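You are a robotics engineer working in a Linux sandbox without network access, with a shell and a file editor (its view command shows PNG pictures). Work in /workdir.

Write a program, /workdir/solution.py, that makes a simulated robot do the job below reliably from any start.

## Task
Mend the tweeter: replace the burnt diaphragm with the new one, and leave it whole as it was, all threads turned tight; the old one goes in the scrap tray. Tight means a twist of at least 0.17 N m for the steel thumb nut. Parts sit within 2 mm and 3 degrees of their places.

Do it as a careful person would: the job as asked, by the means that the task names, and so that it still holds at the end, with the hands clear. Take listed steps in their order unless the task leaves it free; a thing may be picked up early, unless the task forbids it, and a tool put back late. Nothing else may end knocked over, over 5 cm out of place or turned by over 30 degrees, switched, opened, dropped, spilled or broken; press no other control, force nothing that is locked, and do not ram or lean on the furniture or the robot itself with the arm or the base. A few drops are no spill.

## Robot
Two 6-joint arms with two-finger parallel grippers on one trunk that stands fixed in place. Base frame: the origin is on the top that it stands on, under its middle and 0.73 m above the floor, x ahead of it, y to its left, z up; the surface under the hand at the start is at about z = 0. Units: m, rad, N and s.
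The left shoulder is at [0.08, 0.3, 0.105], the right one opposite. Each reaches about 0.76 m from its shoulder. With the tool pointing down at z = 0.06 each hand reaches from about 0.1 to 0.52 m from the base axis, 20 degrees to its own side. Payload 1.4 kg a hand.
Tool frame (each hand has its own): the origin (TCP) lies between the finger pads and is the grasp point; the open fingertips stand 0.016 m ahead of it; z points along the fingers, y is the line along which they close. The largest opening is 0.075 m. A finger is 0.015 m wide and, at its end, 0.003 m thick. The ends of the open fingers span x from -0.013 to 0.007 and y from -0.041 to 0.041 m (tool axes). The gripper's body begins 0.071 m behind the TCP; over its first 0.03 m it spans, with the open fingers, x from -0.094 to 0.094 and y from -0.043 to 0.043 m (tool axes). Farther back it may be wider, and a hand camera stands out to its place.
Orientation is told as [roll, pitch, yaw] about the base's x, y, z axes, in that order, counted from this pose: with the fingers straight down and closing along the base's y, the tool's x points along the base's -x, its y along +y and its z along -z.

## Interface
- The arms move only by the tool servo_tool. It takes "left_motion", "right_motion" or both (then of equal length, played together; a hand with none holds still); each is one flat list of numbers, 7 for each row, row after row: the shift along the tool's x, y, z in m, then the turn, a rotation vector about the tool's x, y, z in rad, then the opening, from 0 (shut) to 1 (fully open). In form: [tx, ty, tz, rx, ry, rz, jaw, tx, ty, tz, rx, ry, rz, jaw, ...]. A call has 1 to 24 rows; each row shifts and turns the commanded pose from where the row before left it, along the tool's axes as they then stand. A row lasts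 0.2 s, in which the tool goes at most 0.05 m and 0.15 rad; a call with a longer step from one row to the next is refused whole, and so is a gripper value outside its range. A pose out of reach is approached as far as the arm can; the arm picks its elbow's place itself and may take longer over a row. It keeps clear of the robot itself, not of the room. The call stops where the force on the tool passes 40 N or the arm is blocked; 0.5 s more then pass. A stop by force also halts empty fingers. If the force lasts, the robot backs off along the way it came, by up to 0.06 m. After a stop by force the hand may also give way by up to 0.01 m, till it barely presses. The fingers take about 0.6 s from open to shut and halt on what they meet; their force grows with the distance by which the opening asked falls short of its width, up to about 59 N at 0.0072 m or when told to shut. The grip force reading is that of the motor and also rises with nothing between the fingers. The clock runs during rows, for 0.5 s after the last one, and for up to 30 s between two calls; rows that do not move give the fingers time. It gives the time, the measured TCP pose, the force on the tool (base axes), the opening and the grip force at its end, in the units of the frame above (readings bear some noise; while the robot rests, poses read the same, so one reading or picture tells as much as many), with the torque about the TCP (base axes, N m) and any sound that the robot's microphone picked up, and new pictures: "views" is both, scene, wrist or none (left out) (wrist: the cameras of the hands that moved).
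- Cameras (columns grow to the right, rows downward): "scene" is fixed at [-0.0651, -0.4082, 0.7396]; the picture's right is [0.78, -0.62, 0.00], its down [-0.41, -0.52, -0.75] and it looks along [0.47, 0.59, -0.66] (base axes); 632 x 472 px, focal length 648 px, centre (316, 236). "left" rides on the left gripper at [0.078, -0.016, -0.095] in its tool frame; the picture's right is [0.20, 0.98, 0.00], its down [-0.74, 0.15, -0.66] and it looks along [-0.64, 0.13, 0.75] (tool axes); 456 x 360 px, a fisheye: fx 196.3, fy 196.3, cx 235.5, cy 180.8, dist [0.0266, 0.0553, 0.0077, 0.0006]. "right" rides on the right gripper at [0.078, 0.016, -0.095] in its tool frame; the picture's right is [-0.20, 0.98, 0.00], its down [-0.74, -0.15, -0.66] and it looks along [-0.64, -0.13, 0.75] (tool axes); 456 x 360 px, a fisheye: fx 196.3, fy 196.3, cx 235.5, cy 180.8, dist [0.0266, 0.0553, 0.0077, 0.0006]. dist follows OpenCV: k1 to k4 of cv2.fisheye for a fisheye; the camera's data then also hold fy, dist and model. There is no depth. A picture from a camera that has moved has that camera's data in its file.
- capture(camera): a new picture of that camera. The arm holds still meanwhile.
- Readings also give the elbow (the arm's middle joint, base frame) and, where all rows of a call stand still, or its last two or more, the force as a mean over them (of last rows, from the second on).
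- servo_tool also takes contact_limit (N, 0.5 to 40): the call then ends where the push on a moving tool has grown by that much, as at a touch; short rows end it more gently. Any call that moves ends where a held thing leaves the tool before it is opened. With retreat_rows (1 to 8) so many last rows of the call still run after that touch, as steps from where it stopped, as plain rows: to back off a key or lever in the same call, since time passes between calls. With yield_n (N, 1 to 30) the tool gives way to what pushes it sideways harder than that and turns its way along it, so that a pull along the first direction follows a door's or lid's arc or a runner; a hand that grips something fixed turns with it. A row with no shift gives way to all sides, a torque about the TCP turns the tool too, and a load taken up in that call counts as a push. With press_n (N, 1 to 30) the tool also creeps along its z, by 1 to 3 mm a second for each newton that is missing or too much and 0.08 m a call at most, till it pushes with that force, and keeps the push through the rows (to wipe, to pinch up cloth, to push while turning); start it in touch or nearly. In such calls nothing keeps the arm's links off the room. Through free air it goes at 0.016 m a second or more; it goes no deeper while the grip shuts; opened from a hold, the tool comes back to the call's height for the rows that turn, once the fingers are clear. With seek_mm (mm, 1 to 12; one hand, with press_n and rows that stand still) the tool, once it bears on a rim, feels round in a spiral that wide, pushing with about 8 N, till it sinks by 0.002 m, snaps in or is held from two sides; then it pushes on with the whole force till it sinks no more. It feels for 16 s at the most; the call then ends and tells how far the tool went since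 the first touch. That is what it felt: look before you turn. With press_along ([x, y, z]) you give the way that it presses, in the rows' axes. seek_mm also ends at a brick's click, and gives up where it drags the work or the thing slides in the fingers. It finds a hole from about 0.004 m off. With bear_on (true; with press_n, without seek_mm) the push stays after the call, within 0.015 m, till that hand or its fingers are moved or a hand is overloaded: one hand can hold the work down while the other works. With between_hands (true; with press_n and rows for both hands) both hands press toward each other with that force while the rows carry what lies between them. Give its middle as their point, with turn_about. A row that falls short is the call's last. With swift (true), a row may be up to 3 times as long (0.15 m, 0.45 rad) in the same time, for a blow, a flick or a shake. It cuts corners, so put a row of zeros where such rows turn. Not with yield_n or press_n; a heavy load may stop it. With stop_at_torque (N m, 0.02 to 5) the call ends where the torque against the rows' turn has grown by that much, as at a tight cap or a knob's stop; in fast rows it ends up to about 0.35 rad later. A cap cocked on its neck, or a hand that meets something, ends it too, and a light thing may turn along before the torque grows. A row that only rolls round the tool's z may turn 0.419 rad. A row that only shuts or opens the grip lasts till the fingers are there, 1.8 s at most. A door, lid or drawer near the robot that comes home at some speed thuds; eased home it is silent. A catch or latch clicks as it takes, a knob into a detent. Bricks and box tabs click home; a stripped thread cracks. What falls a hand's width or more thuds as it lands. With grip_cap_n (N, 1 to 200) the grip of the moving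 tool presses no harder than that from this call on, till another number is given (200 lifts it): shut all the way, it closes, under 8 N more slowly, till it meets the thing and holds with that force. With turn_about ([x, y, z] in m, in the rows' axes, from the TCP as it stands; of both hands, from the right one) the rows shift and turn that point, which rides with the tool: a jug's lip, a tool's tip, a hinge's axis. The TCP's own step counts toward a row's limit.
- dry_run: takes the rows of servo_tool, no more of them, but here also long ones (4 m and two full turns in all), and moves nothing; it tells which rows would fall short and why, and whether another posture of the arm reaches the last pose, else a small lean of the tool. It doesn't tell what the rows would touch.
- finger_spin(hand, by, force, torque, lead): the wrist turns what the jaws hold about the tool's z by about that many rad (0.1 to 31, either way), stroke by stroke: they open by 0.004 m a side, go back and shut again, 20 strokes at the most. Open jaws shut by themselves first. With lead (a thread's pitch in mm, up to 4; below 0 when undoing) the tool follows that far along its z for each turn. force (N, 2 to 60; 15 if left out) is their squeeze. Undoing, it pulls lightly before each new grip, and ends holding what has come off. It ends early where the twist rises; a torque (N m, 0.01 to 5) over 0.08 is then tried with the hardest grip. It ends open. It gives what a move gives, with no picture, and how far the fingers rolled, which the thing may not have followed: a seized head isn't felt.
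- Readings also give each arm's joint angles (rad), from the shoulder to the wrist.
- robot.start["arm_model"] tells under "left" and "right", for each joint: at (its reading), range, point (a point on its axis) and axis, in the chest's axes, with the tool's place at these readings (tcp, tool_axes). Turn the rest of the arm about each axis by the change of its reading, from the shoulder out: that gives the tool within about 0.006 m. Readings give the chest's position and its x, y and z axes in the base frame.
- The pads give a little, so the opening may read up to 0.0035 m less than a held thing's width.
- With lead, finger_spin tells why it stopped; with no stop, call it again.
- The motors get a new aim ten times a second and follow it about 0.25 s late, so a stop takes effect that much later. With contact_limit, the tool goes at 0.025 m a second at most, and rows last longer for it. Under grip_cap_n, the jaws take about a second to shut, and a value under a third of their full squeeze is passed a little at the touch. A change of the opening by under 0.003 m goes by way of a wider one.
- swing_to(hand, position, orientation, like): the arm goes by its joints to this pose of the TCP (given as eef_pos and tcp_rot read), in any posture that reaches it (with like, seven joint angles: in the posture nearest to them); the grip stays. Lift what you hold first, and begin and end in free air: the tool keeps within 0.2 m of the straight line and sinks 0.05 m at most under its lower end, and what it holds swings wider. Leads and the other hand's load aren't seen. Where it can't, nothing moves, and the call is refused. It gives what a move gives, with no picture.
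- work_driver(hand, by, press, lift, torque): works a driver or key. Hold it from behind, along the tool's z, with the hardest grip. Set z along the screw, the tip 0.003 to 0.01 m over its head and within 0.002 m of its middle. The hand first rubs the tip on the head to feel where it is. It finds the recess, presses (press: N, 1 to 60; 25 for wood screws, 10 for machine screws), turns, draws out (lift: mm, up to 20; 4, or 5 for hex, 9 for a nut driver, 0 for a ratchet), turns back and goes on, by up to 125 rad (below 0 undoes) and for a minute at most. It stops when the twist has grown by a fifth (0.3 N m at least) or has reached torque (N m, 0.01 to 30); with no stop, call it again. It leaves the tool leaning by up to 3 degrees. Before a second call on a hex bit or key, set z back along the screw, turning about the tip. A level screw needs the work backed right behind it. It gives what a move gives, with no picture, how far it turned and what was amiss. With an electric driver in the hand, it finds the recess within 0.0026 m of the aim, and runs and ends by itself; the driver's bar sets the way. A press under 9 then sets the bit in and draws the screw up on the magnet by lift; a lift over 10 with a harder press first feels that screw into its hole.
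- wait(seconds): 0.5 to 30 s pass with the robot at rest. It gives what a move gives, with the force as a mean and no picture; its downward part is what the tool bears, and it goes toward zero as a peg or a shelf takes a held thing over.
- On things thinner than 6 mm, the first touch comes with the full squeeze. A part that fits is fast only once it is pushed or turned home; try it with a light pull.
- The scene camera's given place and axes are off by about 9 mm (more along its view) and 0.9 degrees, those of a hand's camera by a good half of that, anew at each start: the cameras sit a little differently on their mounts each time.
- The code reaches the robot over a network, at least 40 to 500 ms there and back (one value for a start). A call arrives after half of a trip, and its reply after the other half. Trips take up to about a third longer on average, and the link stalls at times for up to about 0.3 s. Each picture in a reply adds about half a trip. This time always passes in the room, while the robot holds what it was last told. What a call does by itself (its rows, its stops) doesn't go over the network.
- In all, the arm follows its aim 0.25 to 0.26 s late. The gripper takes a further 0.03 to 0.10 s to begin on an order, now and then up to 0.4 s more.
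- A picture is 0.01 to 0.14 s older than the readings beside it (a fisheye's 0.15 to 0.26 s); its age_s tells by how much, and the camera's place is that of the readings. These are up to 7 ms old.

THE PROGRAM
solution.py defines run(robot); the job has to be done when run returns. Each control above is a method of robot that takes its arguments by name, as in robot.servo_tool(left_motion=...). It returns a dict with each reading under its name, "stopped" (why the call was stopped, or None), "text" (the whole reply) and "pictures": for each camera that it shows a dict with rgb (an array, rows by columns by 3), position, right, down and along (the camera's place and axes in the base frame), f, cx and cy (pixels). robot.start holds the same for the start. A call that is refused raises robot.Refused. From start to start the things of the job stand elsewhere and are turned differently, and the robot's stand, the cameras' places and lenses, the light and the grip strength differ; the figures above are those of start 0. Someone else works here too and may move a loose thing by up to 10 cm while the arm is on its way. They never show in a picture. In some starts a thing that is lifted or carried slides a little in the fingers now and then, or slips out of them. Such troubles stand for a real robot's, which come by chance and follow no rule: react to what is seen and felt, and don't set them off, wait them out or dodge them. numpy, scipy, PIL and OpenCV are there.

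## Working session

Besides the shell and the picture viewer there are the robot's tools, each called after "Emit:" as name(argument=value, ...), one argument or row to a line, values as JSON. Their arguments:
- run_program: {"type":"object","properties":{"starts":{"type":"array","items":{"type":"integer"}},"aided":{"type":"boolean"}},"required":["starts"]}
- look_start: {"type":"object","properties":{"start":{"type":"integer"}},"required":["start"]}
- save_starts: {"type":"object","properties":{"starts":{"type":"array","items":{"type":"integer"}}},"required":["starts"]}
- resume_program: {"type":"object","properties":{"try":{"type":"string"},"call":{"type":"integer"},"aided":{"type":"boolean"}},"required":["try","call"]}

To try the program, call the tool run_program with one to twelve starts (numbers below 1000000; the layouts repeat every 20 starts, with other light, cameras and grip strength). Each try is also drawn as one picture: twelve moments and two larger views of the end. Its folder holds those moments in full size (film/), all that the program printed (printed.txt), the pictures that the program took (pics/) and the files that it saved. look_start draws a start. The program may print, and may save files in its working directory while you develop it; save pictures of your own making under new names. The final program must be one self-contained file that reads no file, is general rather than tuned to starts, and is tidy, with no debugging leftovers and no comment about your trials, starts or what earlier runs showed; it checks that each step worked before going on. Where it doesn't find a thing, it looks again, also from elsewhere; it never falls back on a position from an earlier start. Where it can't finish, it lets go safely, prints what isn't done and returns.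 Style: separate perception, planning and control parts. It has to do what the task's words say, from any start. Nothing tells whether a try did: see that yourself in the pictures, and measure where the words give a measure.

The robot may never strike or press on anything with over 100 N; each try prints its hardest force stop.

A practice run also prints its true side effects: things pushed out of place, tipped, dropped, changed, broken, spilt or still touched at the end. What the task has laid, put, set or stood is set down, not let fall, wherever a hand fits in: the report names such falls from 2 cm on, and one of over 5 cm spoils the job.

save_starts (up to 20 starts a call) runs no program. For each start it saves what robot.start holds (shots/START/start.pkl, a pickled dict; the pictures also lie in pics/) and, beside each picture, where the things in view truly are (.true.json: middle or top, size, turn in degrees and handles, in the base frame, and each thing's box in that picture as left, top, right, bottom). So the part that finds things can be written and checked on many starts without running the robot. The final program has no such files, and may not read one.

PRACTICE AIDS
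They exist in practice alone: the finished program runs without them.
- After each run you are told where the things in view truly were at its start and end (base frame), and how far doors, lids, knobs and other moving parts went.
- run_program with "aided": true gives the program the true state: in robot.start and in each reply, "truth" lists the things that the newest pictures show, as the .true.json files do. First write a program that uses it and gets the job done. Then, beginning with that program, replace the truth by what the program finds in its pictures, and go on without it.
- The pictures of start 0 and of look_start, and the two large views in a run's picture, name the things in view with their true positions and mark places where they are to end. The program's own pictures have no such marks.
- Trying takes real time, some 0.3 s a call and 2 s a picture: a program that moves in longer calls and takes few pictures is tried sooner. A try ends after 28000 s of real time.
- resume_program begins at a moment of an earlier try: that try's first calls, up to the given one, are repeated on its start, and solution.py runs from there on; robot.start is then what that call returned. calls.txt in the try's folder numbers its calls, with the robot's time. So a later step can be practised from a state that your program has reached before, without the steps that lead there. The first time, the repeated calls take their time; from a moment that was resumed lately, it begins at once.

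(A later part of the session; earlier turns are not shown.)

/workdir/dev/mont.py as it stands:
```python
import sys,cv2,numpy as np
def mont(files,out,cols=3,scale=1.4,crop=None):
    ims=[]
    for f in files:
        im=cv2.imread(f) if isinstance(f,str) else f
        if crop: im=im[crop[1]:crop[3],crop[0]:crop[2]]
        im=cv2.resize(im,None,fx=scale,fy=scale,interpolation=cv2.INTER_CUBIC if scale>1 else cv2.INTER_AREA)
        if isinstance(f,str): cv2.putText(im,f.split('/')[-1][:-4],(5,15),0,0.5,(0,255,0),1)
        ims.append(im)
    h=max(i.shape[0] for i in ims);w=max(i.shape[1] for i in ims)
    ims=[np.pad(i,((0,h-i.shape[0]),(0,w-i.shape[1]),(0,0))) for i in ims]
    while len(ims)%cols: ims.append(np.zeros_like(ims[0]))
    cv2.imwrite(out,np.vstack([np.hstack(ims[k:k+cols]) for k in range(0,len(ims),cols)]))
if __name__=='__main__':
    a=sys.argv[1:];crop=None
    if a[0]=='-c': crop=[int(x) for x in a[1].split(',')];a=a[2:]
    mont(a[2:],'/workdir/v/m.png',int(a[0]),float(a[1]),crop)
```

```bash
cd /workdir && for s in 61 62 63; do echo "--- $s"; grep -E '^(==|@|!!|CRASH|END|#[0-9]+ (search|STOP|WEAK|taken))' runs/015_start$s/sum.txt | cut -c1-170 | head -48; done
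```

```text
--- 61
#18 search new diaphragm True 393 327 20 axis 0.00 -0.00 1.00 e[0.7 0.2 -0.0] z11
#19 search scrap tray False 372 64 23 axis 0.00 0.00 1.00 e[-20.0 210.0 0.0] z11
#21 search scrap tray True 394 -148 23 axis 0.00 -0.00 1.00 e[0.2 -1.8 -0.0] z11
== #21 t33 take_out thumb nut at 415 64 76
@46 DROP thumb nut from d34 z117 to 53 120 z24 tilt 180
!! #46 RECOVER it slipped from the fingers e[53.8 31.1 40.6] z76 yaw-90
#48 search thumb nut True 426 186 23 axis 0.00 0.00 -1.00 e[1.8 1.2 -0.6] z11 TILT180
== #48 t117 take_out thumb nut at 426 186 36
#57 taken o0.024 g22.6 yaw-0.26 e[1.2 -1.5 -0.4] z18 TILT179
#63 search thumb nut True 475 288 23 axis 0.00 0.00 1.00 e[-1.0 0.1 -0.6] z11 TILT180
== #63 t146 take_out thumb nut at 351 101 76
@87 DROP thumb nut from d71 z118 to -81 82 z24 tilt 180
!! #87 RECOVER it slipped from the fingers e[-30.6 85.5 41.3] z76 yaw-90
#89 search thumb nut True 290 144 23 axis 0.00 0.00 1.00 e[-1.0 -1.0 -0.6] z11 TILT180
== #89 t228 take_out thumb nut at 290 144 11
== #89 t228 take_out thumb nut at 351 27 76
@115 DROP thumb nut from d63 z107 to -35 -41 z89 tilt 0
!! #115 RECOVER it slipped from the fingers e[-1.8 -10.2 30.5] z77 yaw58
#117 search thumb nut True 433 499 12 axis 0.93 0.36 0.00 e[-40.8 210.2 -11.7] z11 TILT180
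== #117 t318 take_out thumb nut at 422 494 12
!! #119 RECOVER the thumb nut does not rest as it seemed to e[-54.1 196.5 -11.7] z11 TILT180
#122 search thumb nut True 536 517 12 axis 0.87 0.50 0.00 e[61.8 228.1 -11.7] z11 TILT180
== #122 t331 take_out thumb nut at 525 511 12
#123 STOP stopped in row 10 (left hand): the force on the tool passed its limit at 40 N (the readings are from after the stop); the commanded pose is now the me
!! #123 RECOVER the arm was stopped on its way e[61.8 228.1 -11.7] z11 TILT180
#126 search thumb nut True 351 -337 12 axis -0.82 -0.57 0.00 e[11.1 -359.2 -76.7] z77 yaw58
== #126 t342 take_out thumb nut at 361 -330 12
!! #126 RECOVER its place is out of reach e[11.1 -359.2 -76.7] z77 yaw58
#129 search thumb nut True 428 -68 23 axis 1.00 0.08 0.00 e[89.9 -91.2 -65.7] z77 yaw58
== #129 t352 take_out thumb nut at 415 -69 23
#131 WEAK b44/44 t15/63
!! #131 RECOVER the thumb nut is not where it was e[89.9 -91.2 -65.7] z77 yaw58
#133 WEAK b44/44 t16/65
#133 search thumb nut True 498 -282 23 axis 1.00 0.08 0.00 e[158.4 -305.7 -65.7] z77 yaw58
== #133 t362 take_out thumb nut at 485 -283 23
!! #133 RECOVER its place is out of reach e[158.4 -305.7 -65.7] z77 yaw58
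#136 search thumb nut True 246 -320 12 axis -1.00 0.00 0.00 e[-93.9 -342.3 -76.7] z77 yaw58
== #136 t375 take_out thumb nut at 258 -320 12
!! #136 RECOVER its place is out of reach e[-93.9 -342.3 -76.7] z77 yaw58
#139 search thumb nut True 351 -334 12 axis -1.00 0.00 0.00 e[10.7 -356.5 -76.7] z77 yaw58
== #139 t384 take_out thumb nut at 363 -334 12
!! #139 RECOVER its place is out of reach e[10.7 -356.5 -76.7] z77 yaw58
CRASH File "prog_used.py", line 1810, in run | File "prog_used.py", line 1805, in run | File "prog_used.py", line 1792, in attempt | prog.Trouble: the thumb nut could not
END #140 t390 cpu74
--- 62
#18 search new diaphragm True 370 274 20 axis 0.00 -0.00 1.00 e[0.6 -0.1 -0.0] z11
#19 search scrap tray False 364 73 23 axis 0.00 0.00 1.00 e[-20.0 209.9 0.0] z11
#21 search scrap tray True 392 -138 23 axis 0.00 -0.00 1.00 e[0.3 -1.7 -0.0] z11
== #21 t37 take_out thumb nut at 407 74 76
@50 DROP thumb nut from d43 z122 to 103 30 z23 tilt 90
!! #50 RECOVER it slipped from the fingers e[63.2 -32.0 45.4] z76 yaw-90
#52 search thumb nut True 603 321 12 axis -0.57 -0.82 0.00 e[144.3 209.6 -10.7] z8 TILT90
== #52 t130 take_out thumb nut at 610 331 12
!! #52 RECOVER its place is out of reach e[144.3 209.6 -10.7] z8 TILT90
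#55 search thumb nut True 468 106 23 axis -0.63 -0.78 0.00 e[1.4 -0.2 0.3] z8 TILT90
== #55 t139 take_out thumb nut at 475 116 23
#65 taken o0.0235 g25.6 yaw0.77 e[2.7 1.3 -0.1] z19 TILT90
#72 search thumb nut True 462 268 23 axis 0.08 1.00 0.00 e[-0.2 0.3 0.3] z8 TILT90
!! #74 RECOVER the thumb nut is not where it was e[-0.2 0.4 0.3] z8 TILT90
#77 search thumb nut True 459 269 23 axis 0.16 0.99 0.00 e[-3.8 1.8 0.3] z8 TILT90
== #77 t188 take_out thumb nut at 457 257 23
!! #79 RECOVER the thumb nut is not where it was e[-3.8 1.9 0.3] z8 TILT90
#82 search thumb nut True 464 269 23 axis -0.16 0.99 0.00 e[1.3 2.3 0.3] z8 TILT90
== #82 t203 take_out thumb nut at 466 257 23
#95 taken o0.0237 g26.5 yaw1.65 e[1.9 0.6 0.8] z14 TILT90
#102 search thumb nut True 464 196 23 axis 0.00 0.00 1.00 e[-0.2 0.5 -0.6] z11
== #102 t244 take_out thumb nut at 342 109 76
@123 DROP thumb nut from d64 z118 to -35 37 z89 tilt 0
!! #123 RECOVER it slipped from the fingers e[-16.8 0.7 41.0] z77 yaw-24
#125 search thumb nut True 160 389 12 axis -0.57 -0.82 0.00 e[-157.5 286.8 -76.7] z77 yaw-24
== #125 t326 take_out thumb nut at 168 399 12
#126 STOP stopped in row 15 (left hand): the force on the tool passed its limit at 40 N (the readings are from after the stop); the commanded pose is now the me
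!! #126 RECOVER the arm was stopped on its way e[-157.5 286.8 -76.7] z77 yaw-24
#129 search thumb nut True 112 433 12 axis -0.50 -0.87 0.00 e[-204.6 332.4 -76.7] z77 yaw-24
== #129 t339 take_out thumb nut at 118 443 12
#130 STOP out of reach
!! #130 RECOVER the arm was stopped on its way e[-204.6 332.4 -76.7] z77 yaw-24
#133 WEAK b65/136 t33/93
#133 search thumb nut True 559 392 12 axis 0.69 0.72 0.00 e[101.8 193.9 -11.7] z11
== #133 t349 take_out thumb nut at 550 383 12
!! #135 RECOVER the thumb nut is not where it was e[101.8 193.8 -11.7] z11
#138 search thumb nut True 329 108 88 axis 0.00 0.00 1.00 e[0.7 -0.2 -0.6] z77 yaw-24
== #138 t364 take_out thumb nut at 329 108 76
!! #149 RECOVER the thumb nut does not rest as it seemed to e[5.3 3.3 -0.7] z76 yaw-25
#151 search thumb nut True 553 77 12 axis 0.63 0.78 0.00 e[84.0 -120.7 -11.7] z11
== #151 t384 take_out thumb nut at 545 68 12
!! #151 RECOVER its place is out of reach e[84.0 -120.7 -11.7] z11
#154 search thumb nut True 330 107 88 axis 0.00 0.00 1.00 e[1.2 0.4 -0.6] z77 yaw-25
== #154 t394 take_out thumb nut at 330 107 76
!! #166 RECOVER the thumb nut is not where it was e[0.7 0.2 -0.6] z77 yaw-25
#169 search thumb nut True 328 107 88 axis 0.00 0.00 1.00 e[-0.5 0.7 -0.6] z77 yaw-25
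== #169 t417 take_out thumb nut at 328 107 76
!! #180 RECOVER the thumb nut is not where it was e[1.0 -0.7 -0.6] z77 yaw-26
--- 63
#18 search new diaphragm True 331 289 20 axis 0.00 0.00 1.00 e[0.5 0.1 -0.0] z11
#19 search scrap tray False 371 49 23 axis 0.00 0.00 1.00 e[-20.1 210.0 0.0] z11
#21 search scrap tray True 388 -163 23 axis 0.00 -0.00 1.00 e[0.2 -1.8 -0.1] z11
== #21 t40 take_out thumb nut at 414 48 76
@46 DROP thumb nut from d50 z118 to -71 173 z23 tilt 90
!! #46 RECOVER it slipped from the fingers e[-13.7 -0.5 41.4] z76 yaw-90
#48 search thumb nut True 304 224 23 axis 0.63 0.78 0.00 e[1.3 1.5 0.3] z5 TILT90
== #48 t132 take_out thumb nut at 296 215 23
#52 WEAK b74/74 t15/26
#57 taken o0.0235 g21.2 yaw0.89 e[-1.0 -0.1 0.4] z15 TILT90
#64 search thumb nut True 267 206 23 axis -0.28 -0.96 0.00 e[1.7 -0.5 0.3] z5 TILT90
#73 taken o0.0236 g21.7 yaw-1.86 e[0.4 -0.3 0.5] z16 TILT90
#80 search thumb nut True 577 408 12 axis 0.43 0.90 0.00 e[304.3 245.9 -11.7] z11
!! #82 RECOVER the thumb nut is not where it was e[222.3 324.9 -76.7] z76 yaw-90
#85 search thumb nut True 394 -342 12 axis 1.00 0.08 0.00 e[49.3 -353.5 -76.7] z76 yaw-90
== #85 t219 take_out thumb nut at 381 -343 12
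!! #85 RECOVER its place is out of reach e[49.3 -353.5 -76.7] z76 yaw-90
#88 search thumb nut True 396 -337 12 axis -0.99 0.16 0.00 e[51.8 -349.1 -76.7] z76 yaw-90
== #88 t229 take_out thumb nut at 408 -339 12
!! #88 RECOVER its place is out of reach e[51.8 -349.1 -76.7] z76 yaw-90
#91 search thumb nut True 270 167 23 axis 0.00 0.00 1.00 e[0.2 0.3 -0.6] z11
== #91 t239 take_out thumb nut at 270 167 11
== #91 t239 take_out thumb nut at 350 87 76
@113 DROP thumb nut from d88 z117 to -83 -20 z24 tilt 0
!! #113 RECOVER it slipped from the fingers e[-63.7 14.5 40.0] z76 yaw-90
#115 search thumb nut True 193 -336 12 axis -0.57 0.82 0.00 e[-89.4 -368.0 -11.7] z11
== #115 t328 take_out thumb nut at 200 -347 12
!! #115 RECOVER its place is out of reach e[-89.4 -368.0 -11.7] z11
#118 search thumb nut True 288 31 23 axis 0.00 0.00 1.00 e[0.4 0.3 -0.6] z11
== #118 t337 take_out thumb nut at 288 31 11
== #118 t337 take_out thumb nut at 349 12 76
@143 DROP thumb nut from d17 z111 to -83 -20 z24 tilt 0
!! #143 RECOVER it slipped from the fingers e[71.4 7.1 99.2] z11
#145 search thumb nut True 286 68 23 axis 1.00 -0.08 0.00 e[-2.0 -0.1 1.3] z5 TILT76
== #145 t433 take_out thumb nut at 274 69 23
#147 WEAK b71/93 t19/61
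!! #147 RECOVER the thumb nut does not rest as it seemed to e[5.1 -1.6 1.3] z5 TILT76
#150 search thumb nut True 343 -335 12 axis 1.00 0.08 0.00 e[60.4 -364.0 -11.7] z11
== #150 t447 take_out thumb nut at 331 -336 12
!! #150 RECOVER its place is out of reach e[60.4 -364.0 -11.7] z11
#153 search thumb nut True 325 -340 12 axis 0.99 -0.16 0.00 e[43.0 -369.8 -11.7] z11
== #153 t456 take_out thumb nut at 313 -338 12
!! #153 RECOVER its place is out of reach e[43.0 -369.8 -11.7] z11
#156 search thumb nut True 289 69 23 axis 0.96 -0.28 0.00 e[0.8 1.1 1.3] z5 TILT76
== #156 t468 take_out thumb nut at 277 73 23
#158 WEAK b64/90 t22/57
!! #158 RECOVER the thumb nut does not rest as it seemed to e[4.8 -0.8 1.3] z5 TILT76
#160 WEAK b63/90 t20/63
```

```bash
cd /workdir && cat dev/pics.py dev/off.py dev/rec.py | head -150; ls runs | tr '\n' ' ' | cut -c1-2500; df -h /workdir | tail -1
```

```text
"""pics.py run:n,n run:n ... [box=..] [cols=..]"""
import sys;sys.path.insert(0,'/workdir/dev')
import cv2,numpy as np
from rec import load
from mont import mont
box=(0,0,456,360);cols=4;o=[];W=1500
for a in sys.argv[1:]:
    if a.startswith('box='): box=[int(x) for x in a[4:].split(',')]
    if a.startswith('cols='): cols=int(a[5:])
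    if a.startswith('w='): W=int(a[2:])
for a in sys.argv[1:]:
    if '=' in a: continue
    run,ns=a.split(':');L=load(run.replace('.','_start'))
    for n in ns.split(','):
        im=list(L[int(n)][2]['pictures'].values())[0]['rgb'][box[1]:box[3],box[0]:box[2],::-1].astype(float);k=W//cols/im.shape[1]
        im=cv2.resize((255*(im/255)**0.8).astype(np.uint8),None,fx=k,fy=k,interpolation=cv2.INTER_CUBIC);cv2.putText(im,run+':'+n,(5,15),0,0.5,(0,255,0),1);o.append(im)
mont(o,'/workdir/v/m.png',cols,1.0)
"""offline access to a saved state: P,job=state('012_start10',199)"""
import sys,types,pickle;sys.path.insert(0,'/workdir/dev')
import numpy as np,build,wrap
from rec import load
np.set_printoptions(precision=3,suppress=True,linewidth=170)
P=types.ModuleType('prog');sys.modules['prog']=P;exec(compile(build.source(),'prog','exec'),P.__dict__)
class Null:
    def write(s,*a): pass
class R:
    f=Null()
    def note(s,r): pass
def state(run,n):
    L=load(run);r=R();r.start=L[0][2];job=P.Job(r);wrap.restore(P,r,job,run,n);return job,L
"""Development only: logs every call, and replays an earlier try's replies for resume_program."""
import pickle, numpy as np, os, time
class Rec:
    def __init__(s,robot,resume=None):
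        s.r=robot;s.Refused=robot.Refused if robot else Exception;s.old=[];s.n=0;s.f=open('calls.pkl','wb');s.t=open('log.txt','w',buffering=1);s.truth={}
        if resume:
            s.old=load(resume[0])[:resume[1]+1];s.start=s.old[0][2]
        else: s.start=robot.start
        pickle.dump(('start',{},s.start),s.f);s.note(s.start)
    def note(s,r):
        if r.get('truth'):
            T={}
            for t in r['truth']:
                if 'size' in t and 'centre' in t: T.setdefault(t['name'],[]).append(t)
            s.truth.update(T)
    def say(s,*a): print(*a,file=s.t)
    def __getattr__(s,name):
        def call(**kw):
            s.n+=1;t0=time.time()
            if s.n<len(s.old):
                nm,_,r=s.old[s.n]
                if nm!=name: raise RuntimeError(f'replay mismatch at {s.n}: {nm} vs {name}')
            else: r=getattr(s.r,name)(**kw)
            pickle.dump((name,kw,r),s.f);s.f.flush();s.note(r)
            if name!='capture':
                ex=[l for l in r['text'].split('\n') if not l.startswith(('clock','left_','right_','chest','left joints allow','right joints allow'))]
                d='right' if kw.get('hand')=='right' or 'right_motion' in kw else 'left'
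                k={a:b for a,b in kw.items() if not a.endswith('motion') and a!='hand'}
                if d+'_eef_pos' in r: s.say(f"#{s.n} {name[:5]} {k or ''} t{r['clock']} w{time.time()-t0:.0f} o{r[d+'_opening']} g{r[d+'_grip_force']} F{r[d+'_ft_force']} T{r[d+'_ft_torque']}",r['stopped'] or '',' | '.join(ex))
                else: s.say(f"#{s.n} {name} {r['text']}")
            return r
        return call
def load(run):
    out=[];f=open(f'/workdir/runs/{run}/calls.pkl','rb')
    while True:
        try: out.append(pickle.load(f))
        except EOFError: return out
002_start0 003_start0 003_start1 003_start5 004_start0 005_start0 006_start0 006_start1 006_start13 006_start5 007_start0 007_start2 007_start3 007_start6 008_start0 009_start10 009_start11 009_start12 009_start14 009_start15 009_start16 009_start17 009_start18 009_start4 009_start7 009_start8 009_start9 010_start0 010_start10 010_start14 010_start18 011_start0 012_start0 012_start10 012_start14 012_start18 013_start20 013_start21 013_start22 013_start23 013_start24 013_start25 013_start26 013_start27 013_start28 013_start29 013_start31 013_start32 014_start41 014_start42 014_start43 014_start45 014_start46 014_start47 014_start49 014_start51 014_start53 014_start55 014_start57 014_start59 015_start60 015_start61 015_start62 015_start63 015_start64 015_start65 015_start66 015_start67 015_start68 015_start69 015_start70 015_start71 
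/dev/vda        252G  6.4G   75G   8% /
```

```bash
cd /workdir && for s in 64 65 66 67 68 69 70 71; do echo "--- $s"; grep -E '^(==|@|!!|CRASH|END|#[0-9]+ (search|STOP))' runs/015_start$s/sum.txt | awk '/DROP/{p=1} p' | cut -c1-150 | head -22; done
```

```text
--- 64
@122 DROP rear cover from d79 z111 to -6 -3 z85 tilt 0
!! #122 RECOVER it slipped from the fingers e[26.8 78.7 48.1] z63 dy-6.5
#124 search rear cover True 371 67 84 axis -0.00 0.00 1.00 e[0.5 -0.4 -0.5] z63 dy-0.6
== #124 t358 take_out rear cover at 371 66 62
== #146 t394 take_out damper cap at 376 70 59
@159 DROP damper cap from d49 z109 to 0 -1 z65 tilt 0
!! #159 RECOVER it slipped from the fingers e[-25.8 42.3 50.0] z59
#161 search damper cap True 376 69 64 axis -0.03 0.00 1.00 e[0.1 0.4 -0.8] z59
== #161 t416 take_out damper cap at 377 69 58
== #180 t447 scrap burnt diaphragm at 376 70 47
@195 DROP burnt diaphragm from d5 z104 to 0 0 z56 tilt 0
!! #195 RECOVER it slipped from the fingers e[-2.0 -4.8 57.1] z47
#197 search burnt diaphragm False 374 65 20 axis 0.00 0.00 1.00 e[-2.0 -4.8 -36.0] z47
#199 search burnt diaphragm False 374 65 20 axis 0.00 0.00 1.00 e[-2.0 -4.8 -36.0] z47
#201 search burnt diaphragm False 374 65 20 axis 0.00 0.00 1.00 e[-2.0 -4.9 -36.0] z47
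#203 search burnt diaphragm False 374 65 20 axis 0.00 0.00 1.00 e[-2.1 -4.9 -36.0] z47
#205 search burnt diaphragm False 374 65 20 axis 0.00 0.00 1.00 e[-2.1 -5.0 -36.0] z47
#207 search burnt diaphragm False 374 65 20 axis 0.00 0.00 1.00 e[-2.1 -5.1 -36.0] z47
!! #207 RECOVER the burnt diaphragm is not in sight e[-2.1 -5.1 -36.0] z47
#210 search burnt diaphragm False 374 65 20 axis 0.00 0.00 1.00 e[-2.1 -5.1 -36.0] z47
#212 search burnt diaphragm False 374 65 20 axis 0.00 0.00 1.00 e[-2.1 -5.2 -36.0] z47
#214 search burnt diaphragm False 374 65 20 axis 0.00 0.00 1.00 e[-2.1 -5.2 -36.0] z47
--- 65
@120 DROP rear cover from d1 z113 to -1 0 z72 tilt 4
!! #120 RECOVER it slipped from the fingers e[0.3 0.6 63.3] z47 TILT4 dy-0.5
#122 search rear cover True 359 40 72 axis 0.06 0.01 1.00 e[0.1 0.4 0.3] z47 TILT4 dy-0.4
== #122 t348 take_out rear cover at 357 40 50
== #142 t383 take_out damper cap at 360 40 59
@155 DROP damper cap from d56 z108 to 0 0 z65 tilt 0
!! #155 RECOVER it slipped from the fingers e[3.9 55.9 48.8] z59
#157 search damper cap True 360 40 65 axis -0.00 0.01 1.00 e[0.1 0.2 -0.3] z59
== #157 t404 take_out damper cap at 360 40 59
== #175 t433 scrap burnt diaphragm at 360 40 47
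@188 DROP burnt diaphragm from d29 z106 to 0 0 z56 tilt 0
!! #188 RECOVER it slipped from the fingers e[1.2 -29.4 59.3] z47
#190 search burnt diaphragm False 360 10 20 axis 0.00 0.00 1.00 e[1.5 -29.3 -36.0] z47
#192 search burnt diaphragm False 360 10 20 axis 0.00 0.00 1.00 e[1.5 -29.4 -36.0] z47
#194 search burnt diaphragm False 360 10 20 axis 0.00 0.00 1.00 e[1.5 -29.5 -36.0] z47
#196 search burnt diaphragm False 360 10 20 axis 0.00 0.00 1.00 e[1.5 -29.5 -36.0] z47
#198 search burnt diaphragm False 360 10 20 axis 0.00 0.00 1.00 e[1.5 -29.6 -36.0] z47
#200 search burnt diaphragm False 360 10 20 axis 0.00 0.00 1.00 e[1.5 -29.6 -36.0] z47
!! #200 RECOVER the burnt diaphragm is not in sight e[1.5 -29.6 -36.0] z47
#203 search burnt diaphragm False 360 10 20 axis 0.00 0.00 1.00 e[1.4 -29.6 -36.0] z47
#205 search burnt diaphragm False 360 10 20 axis 0.00 0.00 1.00 e[1.4 -29.6 -36.0] z47
#207 search burnt diaphragm False 360 10 20 axis 0.00 0.00 1.00 e[1.5 -29.6 -36.0] z47
--- 66
@138 DROP damper cap from d86 z111 to 11 18 z65 tilt 27
!! #138 RECOVER it slipped from the fingers e[40.3 51.4 51.4] z42 TILT27
#140 search damper cap True 373 75 65 axis 0.25 0.38 0.89 e[-0.1 0.3 0.3] z42 TILT27
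== #140 t337 take_out damper cap at 372 72 60
== #158 t360 scrap burnt diaphragm at 363 56 47
@172 DROP burnt diaphragm from d49 z105 to -1 0 z56 tilt 0
!! #172 RECOVER it slipped from the fingers e[4.8 -49.2 58.4] z47
#174 search burnt diaphragm False 369 7 20 axis 0.00 0.00 1.00 e[5.9 -49.1 -36.0] z47
#176 search burnt diaphragm False 369 7 20 axis 0.00 0.00 1.00 e[5.9 -49.2 -36.0] z47
#178 search burnt diaphragm False 369 7 20 axis 0.00 0.00 1.00 e[5.9 -49.1 -36.0] z47
#180 search burnt diaphragm False 369 7 20 axis 0.00 0.00 1.00 e[5.9 -49.1 -36.0] z47
#182 search burnt diaphragm False 369 7 20 axis 0.00 0.00 1.00 e[5.9 -49.2 -36.0] z47
#184 search burnt diaphragm False 369 7 20 axis 0.00 0.00 1.00 e[5.8 -49.2 -36.0] z47
!! #184 RECOVER the burnt diaphragm is not in sight e[5.8 -49.2 -36.0] z47
#187 search burnt diaphragm False 369 7 20 axis 0.00 0.00 1.00 e[5.9 -49.2 -36.0] z47
#189 search burnt diaphragm False 369 7 20 axis 0.00 0.00 1.00 e[5.9 -49.2 -36.0] z47
#191 search burnt diaphragm False 369 7 20 axis 0.00 0.00 1.00 e[5.9 -49.2 -36.0] z47
#193 search burnt diaphragm False 369 7 20 axis 0.00 0.00 1.00 e[5.9 -49.3 -36.0] z47
#195 search burnt diaphragm False 369 7 20 axis 0.00 0.00 1.00 e[5.9 -49.2 -36.0] z47
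!! #195 RECOVER the burnt diaphragm is not in sight e[5.9 -49.2 -36.0] z47
#198 search burnt diaphragm False 369 7 20 axis 0.00 0.00 1.00 e[5.9 -49.2 -36.0] z47
#200 search burnt diaphragm False 369 7 20 axis 0.00 0.00 1.00 e[5.9 -49.2 -36.0] z47
--- 67
@156 DROP burnt diaphragm from d26 z104 to 0 0 z56 tilt 0
!! #156 RECOVER it slipped from the fingers e[1.4 -25.9 57.1] z47
#158 search burnt diaphragm False 378 26 20 axis 0.00 0.00 1.00 e[1.7 -25.9 -36.0] z47
#160 search burnt diaphragm False 378 26 20 axis 0.00 0.00 1.00 e[1.7 -25.9 -36.0] z47
#162 search burnt diaphragm False 378 26 20 axis 0.00 0.00 1.00 e[1.7 -25.9 -36.0] z47
#164 search burnt diaphragm False 378 26 20 axis 0.00 0.00 1.00 e[1.7 -25.9 -36.0] z47
#166 search burnt diaphragm False 378 26 20 axis 0.00 0.00 1.00 e[1.7 -26.0 -36.0] z47
#168 search burnt diaphragm False 378 26 20 axis 0.00 0.00 1.00 e[1.7 -26.0 -36.0] z47
!! #168 RECOVER the burnt diaphragm is not in sight e[1.7 -26.0 -36.0] z47
#171 search burnt diaphragm False 378 26 20 axis 0.00 0.00 1.00 e[1.7 -26.0 -36.0] z47
#173 search burnt diaphragm False 378 26 20 axis 0.00 0.00 1.00 e[1.7 -26.1 -36.0] z47
#175 search burnt diaphragm False 378 26 20 axis 0.00 0.00 1.00 e[1.7 -26.0 -36.0] z47
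#177 search burnt diaphragm False 378 26 20 axis 0.00 0.00 1.00 e[1.7 -26.1 -36.0] z47
#179 search burnt diaphragm False 378 26 20 axis 0.00 0.00 1.00 e[1.7 -26.1 -36.0] z47
!! #179 RECOVER the burnt diaphragm is not in sight e[1.7 -26.1 -36.0] z47
#182 search burnt diaphragm False 378 26 20 axis 0.00 0.00 1.00 e[1.7 -26.1 -36.0] z47
#184 search burnt diaphragm False 378 26 20 axis 0.00 0.00 1.00 e[1.7 -26.1 -36.0] z47
#186 search burnt diaphragm False 378 26 20 axis 0.00 0.00 1.00 e[1.7 -26.2 -36.0] z47
#188 search burnt diaphragm False 378 26 20 axis 0.00 0.00 1.00 e[1.7 -26.2 -36.0] z47
#190 search burnt diaphragm False 378 26 20 axis 0.00 0.00 1.00 e[1.6 -26.2 -36.0] z47
!! #190 RECOVER the burnt diaphragm is not in sight e[1.6 -26.2 -36.0] z47
#193 search burnt diaphragm False 378 26 20 axis 0.00 0.00 1.00 e[1.7 -26.2 -36.0] z47
--- 68
@174 DROP new diaphragm from d57 z112 to -32 98 z34 tilt 34
!! #174 RECOVER it slipped from the fingers e[11.1 -45.0 87.1] z6 TILT34
#176 search new diaphragm True 456 30 -70 axis 0.20 0.00 0.98 e[113.8 -126.9 -104.2] z6 TILT34
== #176 t406 put_in new diaphragm at 454 30 -79
!! #178 RECOVER the new diaphragm is not where it was e[113.8 -127.0 -104.2] z6 TILT34
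#181 search new diaphragm False 456 30 -70 axis 0.20 0.00 0.98 e[113.8 -128.0 -104.2] z6 TILT34
#183 search new diaphragm False 456 30 -70 axis 0.20 0.00 0.98 e[113.9 -128.0 -104.2] z6 TILT34
#185 search new diaphragm False 456 30 -70 axis 0.20 0.00 0.98 e[113.9 -128.1 -104.2] z6 TILT34
#187 search new diaphragm True 467 57 -72 axis 0.19 0.02 0.98 e[125.3 -101.6 -105.9] z6 TILT34
== #187 t440 put_in new diaphragm at 465 57 -81
!! #189 RECOVER the new diaphragm is not where it was e[125.1 -101.5 -105.9] z6 TILT34
#192 search new diaphragm False 467 57 -72 axis 0.19 0.02 0.98 e[125.2 -101.5 -105.9] z6 TILT34
#194 search new diaphragm False 467 57 -72 axis 0.19 0.02 0.98 e[125.1 -101.6 -105.9] z6 TILT34
#196 search new diaphragm True 468 56 -74 axis 0.17 0.03 0.99 e[126.0 -102.5 -108.1] z6 TILT34
== #196 t470 put_in new diaphragm at 466 56 -83
#197 STOP stopped in row 16 (left hand): the force on the tool passed its limit at 40 N (the readings are from after the stop); the commanded pose is 
!! #197 RECOVER the arm was stopped on its way e[126.0 -102.5 -108.1] z6 TILT34
#200 search new diaphragm False 468 56 -74 axis 0.17 0.03 0.99 e[126.0 -102.6 -108.1] z6 TILT34
#202 search new diaphragm True 471 57 -74 axis 0.17 -0.01 0.99 e[129.3 -102.1 -107.6] z6 TILT34
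== #202 t492 put_in new diaphragm at 470 57 -82
#203 STOP stopped in row 16 (left hand): the force on the tool passed its limit at 40 N (the readings are from after the stop); the commanded pose is 
!! #203 RECOVER the arm was stopped on its way e[129.3 -102.1 -107.6] z6 TILT34
--- 69
@177 DROP new diaphragm from d39 z118 to -26 73 z37 tilt 47
!! #177 RECOVER it slipped from the fingers e[11.0 -37.5 90.3] z5 TILT47
#179 search new diaphragm True 423 42 -78 axis 0.16 0.04 0.99 e[99.7 -86.4 -114.5] z5 TILT47
== #179 t436 put_in new diaphragm at 422 42 -86
!! #181 RECOVER the new diaphragm is not where it was e[99.7 -86.5 -114.5] z6 TILT47
#184 search new diaphragm True 341 131 26 axis -0.39 0.06 0.92 e[9.5 -7.4 -11.5] z6 TILT47
== #184 t451 put_in new diaphragm at 345 130 17
!! #186 RECOVER the new diaphragm does not rest as it seemed to e[0.7 -0.8 -1.5] z6 TILT47
#189 search new diaphragm True 333 136 37 axis -0.01 0.14 0.99 e[0.5 -3.1 0.3] z6 TILT47
== #189 t466 put_in new diaphragm at 333 135 28
@217 DROP new diaphragm from d42 z117 to -22 74 z37 tilt 47
!! #217 RECOVER it slipped from the fingers e[9.5 -34.3 89.5] z4 TILT47
#220 search new diaphragm True 361 138 -6 axis -0.22 -0.10 0.97 e[24.4 1.9 -43.3] z4 TILT47
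== #220 t520 put_in new diaphragm at 363 139 -15
!! #222 RECOVER the new diaphragm is not where it was e[29.4 -3.2 -45.3] z2 TILT86
#224 search new diaphragm True 371 62 -28 axis -0.08 -0.01 1.00 e[46.9 -78.1 -66.8] z2 TILT86
== #224 t533 put_in new diaphragm at 372 62 -37
!! #227 RECOVER the new diaphragm is not where it was e[83.9 -83.0 -47.8] z11 TILT180
#230 search new diaphragm True 412 29 -79 axis 0.18 0.03 0.98 e[127.9 -111.9 -99.4] z11 TILT180
== #230 t551 put_in new diaphragm at 410 28 -88
!! #232 RECOVER the new diaphragm is not where it was e[127.9 -111.8 -99.4] z11 TILT180
#235 search new diaphragm True 299 153 20 axis -0.00 0.00 1.00 e[3.1 0.6 0.0] z11 TILT180
--- 70
@204 DROP damper cap from d25 z115 to -87 95 z33 tilt 141
!! #204 RECOVER it slipped from the fingers e[70.2 -76.9 87.5] z6 TILT141
#206 search damper cap False 344 71 17 axis 0.00 0.00 1.00 e[70.2 -76.8 -16.2] z6 TILT141
#208 search damper cap False 344 71 17 axis 0.00 0.00 1.00 e[70.3 -76.7 -16.2] z6 TILT141
#210 search damper cap False 344 71 17 axis 0.00 0.00 1.00 e[70.4 -76.7 -16.2] z6 TILT141
#212 search damper cap False 344 71 17 axis 0.00 0.00 1.00 e[70.4 -76.6 -16.2] z6 TILT141
#214 search damper cap False 344 71 17 axis 0.00 0.00 1.00 e[70.4 -76.6 -16.2] z6 TILT141
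#216 search damper cap False 344 71 17 axis 0.00 0.00 1.00 e[70.4 -76.7 -16.2] z6 TILT141
#218 search damper cap False 344 71 17 axis 0.00 0.00 1.00 e[70.4 -76.6 -16.2] z6 TILT141
!! #218 RECOVER the damper cap is not in sight e[70.4 -76.6 -16.2] z6 TILT141
#221 search damper cap False 344 71 17 axis 0.00 0.00 1.00 e[70.4 -76.6 -16.2] z6 TILT141
#223 search damper cap False 344 71 17 axis 0.00 0.00 1.00 e[70.5 -76.6 -16.2] z6 TILT141
#225 search damper cap False 344 71 17 axis 0.00 0.00 1.00 e[70.5 -76.6 -16.2] z6 TILT141
#227 search damper cap False 344 71 17 axis 0.00 0.00 1.00 e[70.5 -76.5 -16.2] z6 TILT141
#229 search damper cap False 344 71 17 axis 0.00 0.00 1.00 e[70.5 -76.6 -16.2] z6 TILT141
#231 search damper cap False 344 71 17 axis 0.00 0.00 1.00 e[70.4 -76.6 -16.2] z6 TILT141
!! #231 RECOVER the damper cap is not in sight e[70.4 -76.6 -16.2] z6 TILT141
#234 search damper cap False 344 71 17 axis 0.00 0.00 1.00 e[70.5 -76.6 -16.2] z6 TILT141
#236 search damper cap False 344 71 17 axis 0.00 0.00 1.00 e[70.5 -76.6 -16.2] z6 TILT141
#238 search damper cap False 344 71 17 axis 0.00 0.00 1.00 e[70.4 -76.5 -16.2] z6 TILT141
#240 search damper cap False 344 71 17 axis 0.00 0.00 1.00 e[70.5 -76.6 -16.2] z6 TILT141
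#242 search damper cap False 344 71 17 axis 0.00 0.00 1.00 e[70.4 -76.6 -16.2] z6 TILT141
--- 71
@237 DROP rear cover from d33 z114 to -26 78 z59 tilt 33
!! #237 RECOVER it slipped from the fingers e[16.6 -46.4 76.6] z8 TILT33 dy-8.8
#239 search rear cover True 349 147 58 axis -0.01 0.54 0.84 e[0.3 0.7 -0.9] z8 TILT33 dy-3.7
== #239 t461 put_in rear cover at 350 135 40
@269 DROP rear cover from d55 z116 to -2 125 z53 tilt 24
!! #269 RECOVER it slipped from the fingers e[2.4 -70.0 84.7] z9 TILT24 dy11.0
#272 search rear cover True 371 195 53 axis -0.04 0.41 0.91 e[-0.0 0.8 -0.1] z9 TILT24 dy2.0
== #272 t509 put_in rear cover at 372 186 33
!! #319 RECOVER it does not go down into its seat e[-0.2 0.3 0.4] z52 dy-0.2
== #325 t602 put_in rear cover at 373 267 11
!! #373 RECOVER it does not go down into its seat e[-0.4 0.4 0.1] z52 dy0.1
== #379 t685 put_in rear cover at 372 267 11
!! #428 RECOVER it does not go down into its seat e[0.1 -0.5 -0.1] z52 dy0.1
== #434 t770 put_in rear cover at 369 267 11
!! #489 RECOVER it does not go down into its seat e[-0.4 -0.2 -0.5] z52 dy-0.3
== #495 t859 put_in rear cover at 371 267 11
!! #546 RECOVER it does not go down into its seat e[0.1 -0.2 -1.1] z51 dy0.2
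== #552 t945 put_in rear cover at 371 267 11
!! #600 RECOVER it does not go down into its seat e[-0.6 -0.3 -0.9] z55 dy-0.0
CRASH File "prog_used.py", line 1810, in run | File "prog_used.py", line 1805, in run | File "prog_used.py", line 1792, in attempt | prog.Trouble: the
END #600 t1018 cpu100
```

```bash
cd /workdir && python3 dev/pics.py 015.61:48,63,89,117 015.62:52,72,74,125 015.63:80,115,145,147 cols=4 w=1800
```

```text
(no output)
```

View /workdir/v/m.png

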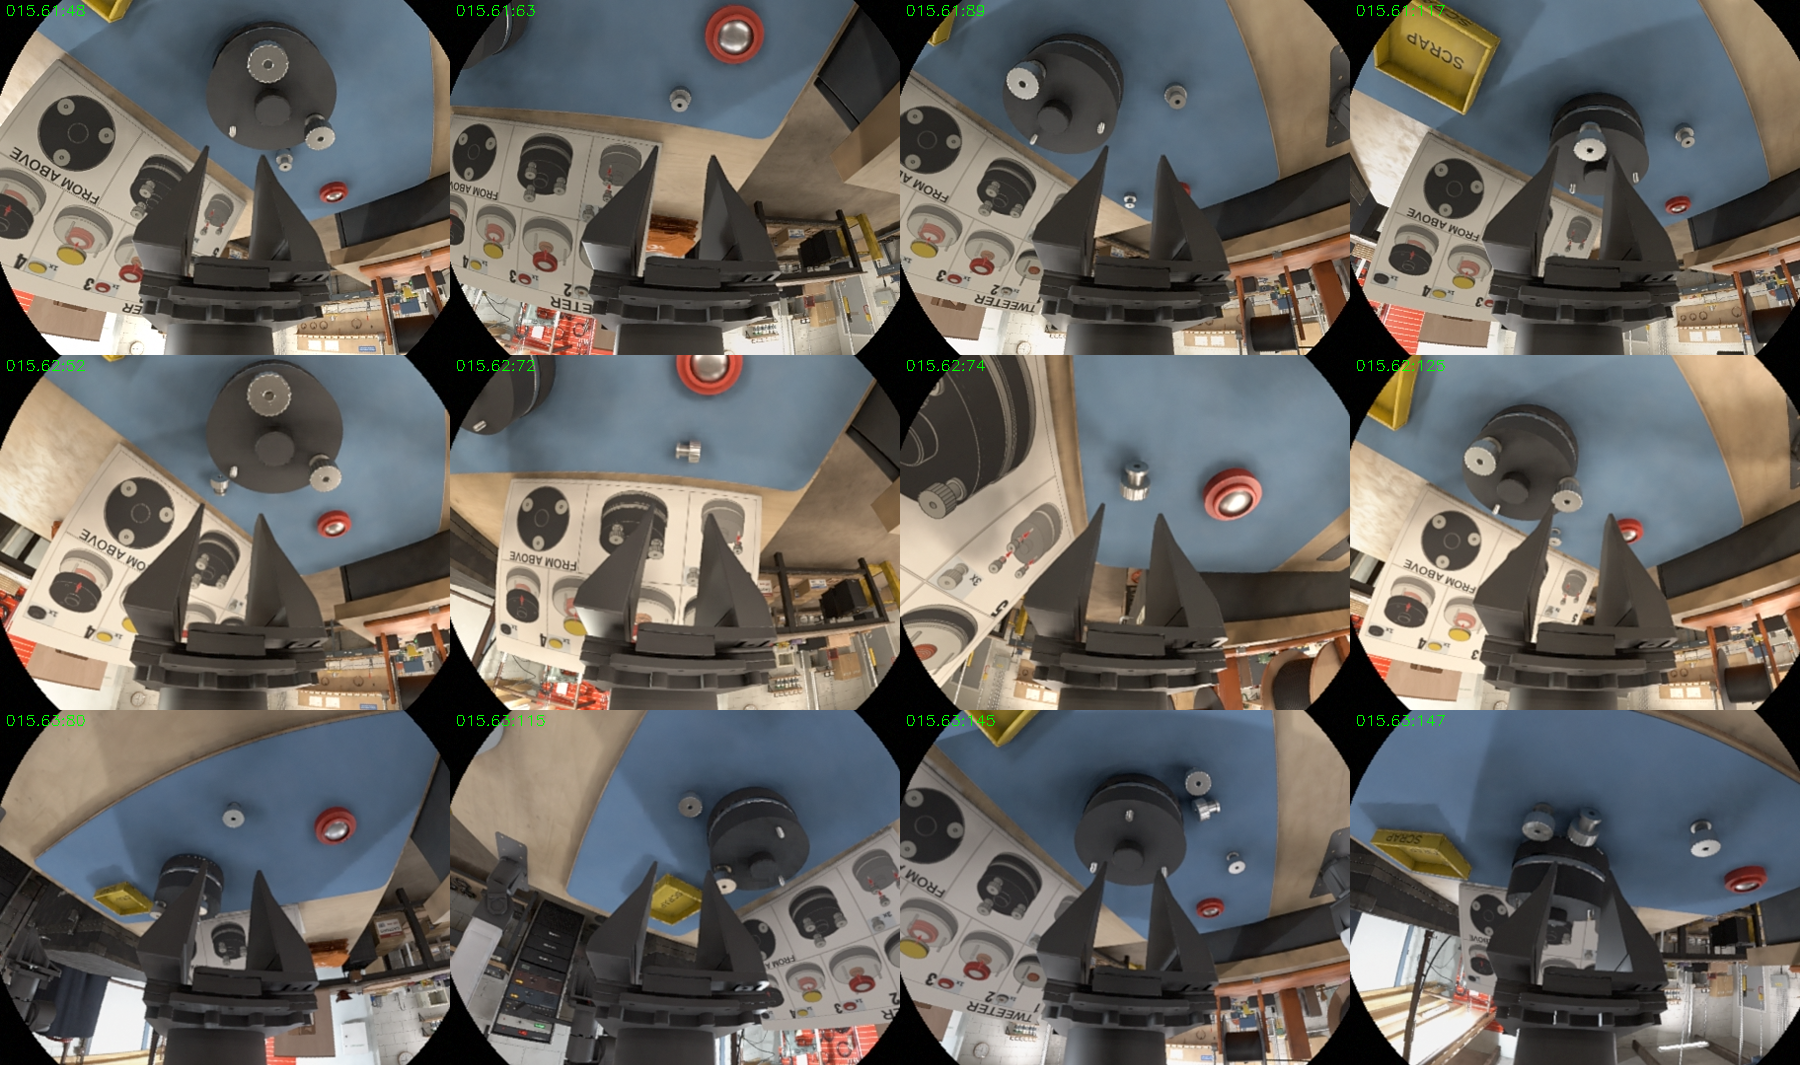

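```bash
cd /workdir && for r in runs/009* runs/01[0-4]*; do [ -f $r/sum.txt ] && grep -E -B0 'RECOVER|CRASH' $r/sum.txt | cut -c1-130 | head -3 | sed "s|^|$(basename $r) |"; done | head -70
```

```text
010_start0 CRASH ^^^^^^^^^^^^^^^^^
010_start10 CRASH new
010_start14 CRASH ^^^^^^^^^^^^^^^^^
010_start18 CRASH Traceback (most recent call last):
012_start0 !! #386 RECOVER it has slid in the fingers e[-0.2 -0.3 -0.2] z98
012_start0 --
012_start0 !! #407 RECOVER it has slid in the fingers e[-0.0 0.8 0.8] z96
012_start10 !! #105 RECOVER the fingers did not meet it e[-0.5 74.3 4.2] z76 yaw-89
012_start10 --
012_start10 !! #199 RECOVER the way leads out of the arm's reach e[0.1 -0.0 -0.0] z11
012_start14 !! #159 RECOVER the scrap tray is not where it was e[-2.9 -0.0 -0.0] z53 TILT28
012_start14 --
012_start14 !! #430 RECOVER it has slid in the fingers e[-0.3 3.1 1.1] z98
012_start18 !! #413 RECOVER it has slid in the fingers e[-0.2 -0.2 0.2] z93
012_start18 --
012_start18 !! #433 RECOVER it has slid in the fingers e[-0.8 -1.3 -0.4] z103
013_start23 !! #236 RECOVER the thumb nut is not where it was e[0.6 0.4 -0.6] z11
013_start24 !! #198 RECOVER it slipped from the fingers e[-58.1 -32.8 46.4] z76 yaw-90
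014_start42 !! #73 RECOVER it slipped from the fingers e[-21.2 14.3 41.0] z76 yaw-90
014_start42 --
014_start42 !! #75 RECOVER its place is out of reach e[7.6 -224.6 -61.7] z76 yaw-90
014_start43 !! #170 RECOVER the scrap tray is not where it was e[-3.0 -0.7 0.3] z52 TILT28
014_start43 --
014_start43 !! #183 RECOVER the burnt diaphragm is not where it was e[-6.9 69.2 -0.4] z11
014_start49 !! #209 RECOVER it has slid in the fingers e[0.7 0.7 -1.5] z77
014_start49 --
014_start49 !! #393 RECOVER it has slid in the fingers e[-0.4 1.7 1.1] z95 TILT2
014_start51 !! #309 RECOVER the thumb nut is not where it was e[21.3 56.6 -0.6] z11
014_start59 !! #328 RECOVER the thumb nut does not rest as it seemed to e[-11.0 -28.2 -0.7] z11
```

```bash
cd /workdir && python3 dev/pics.py 015.64:197,199 015.68:176,178 015.69:179,184,189,235 015.70:206,208 015.71:272,319 cols=4 w=1800
```

```text
(no output)
```

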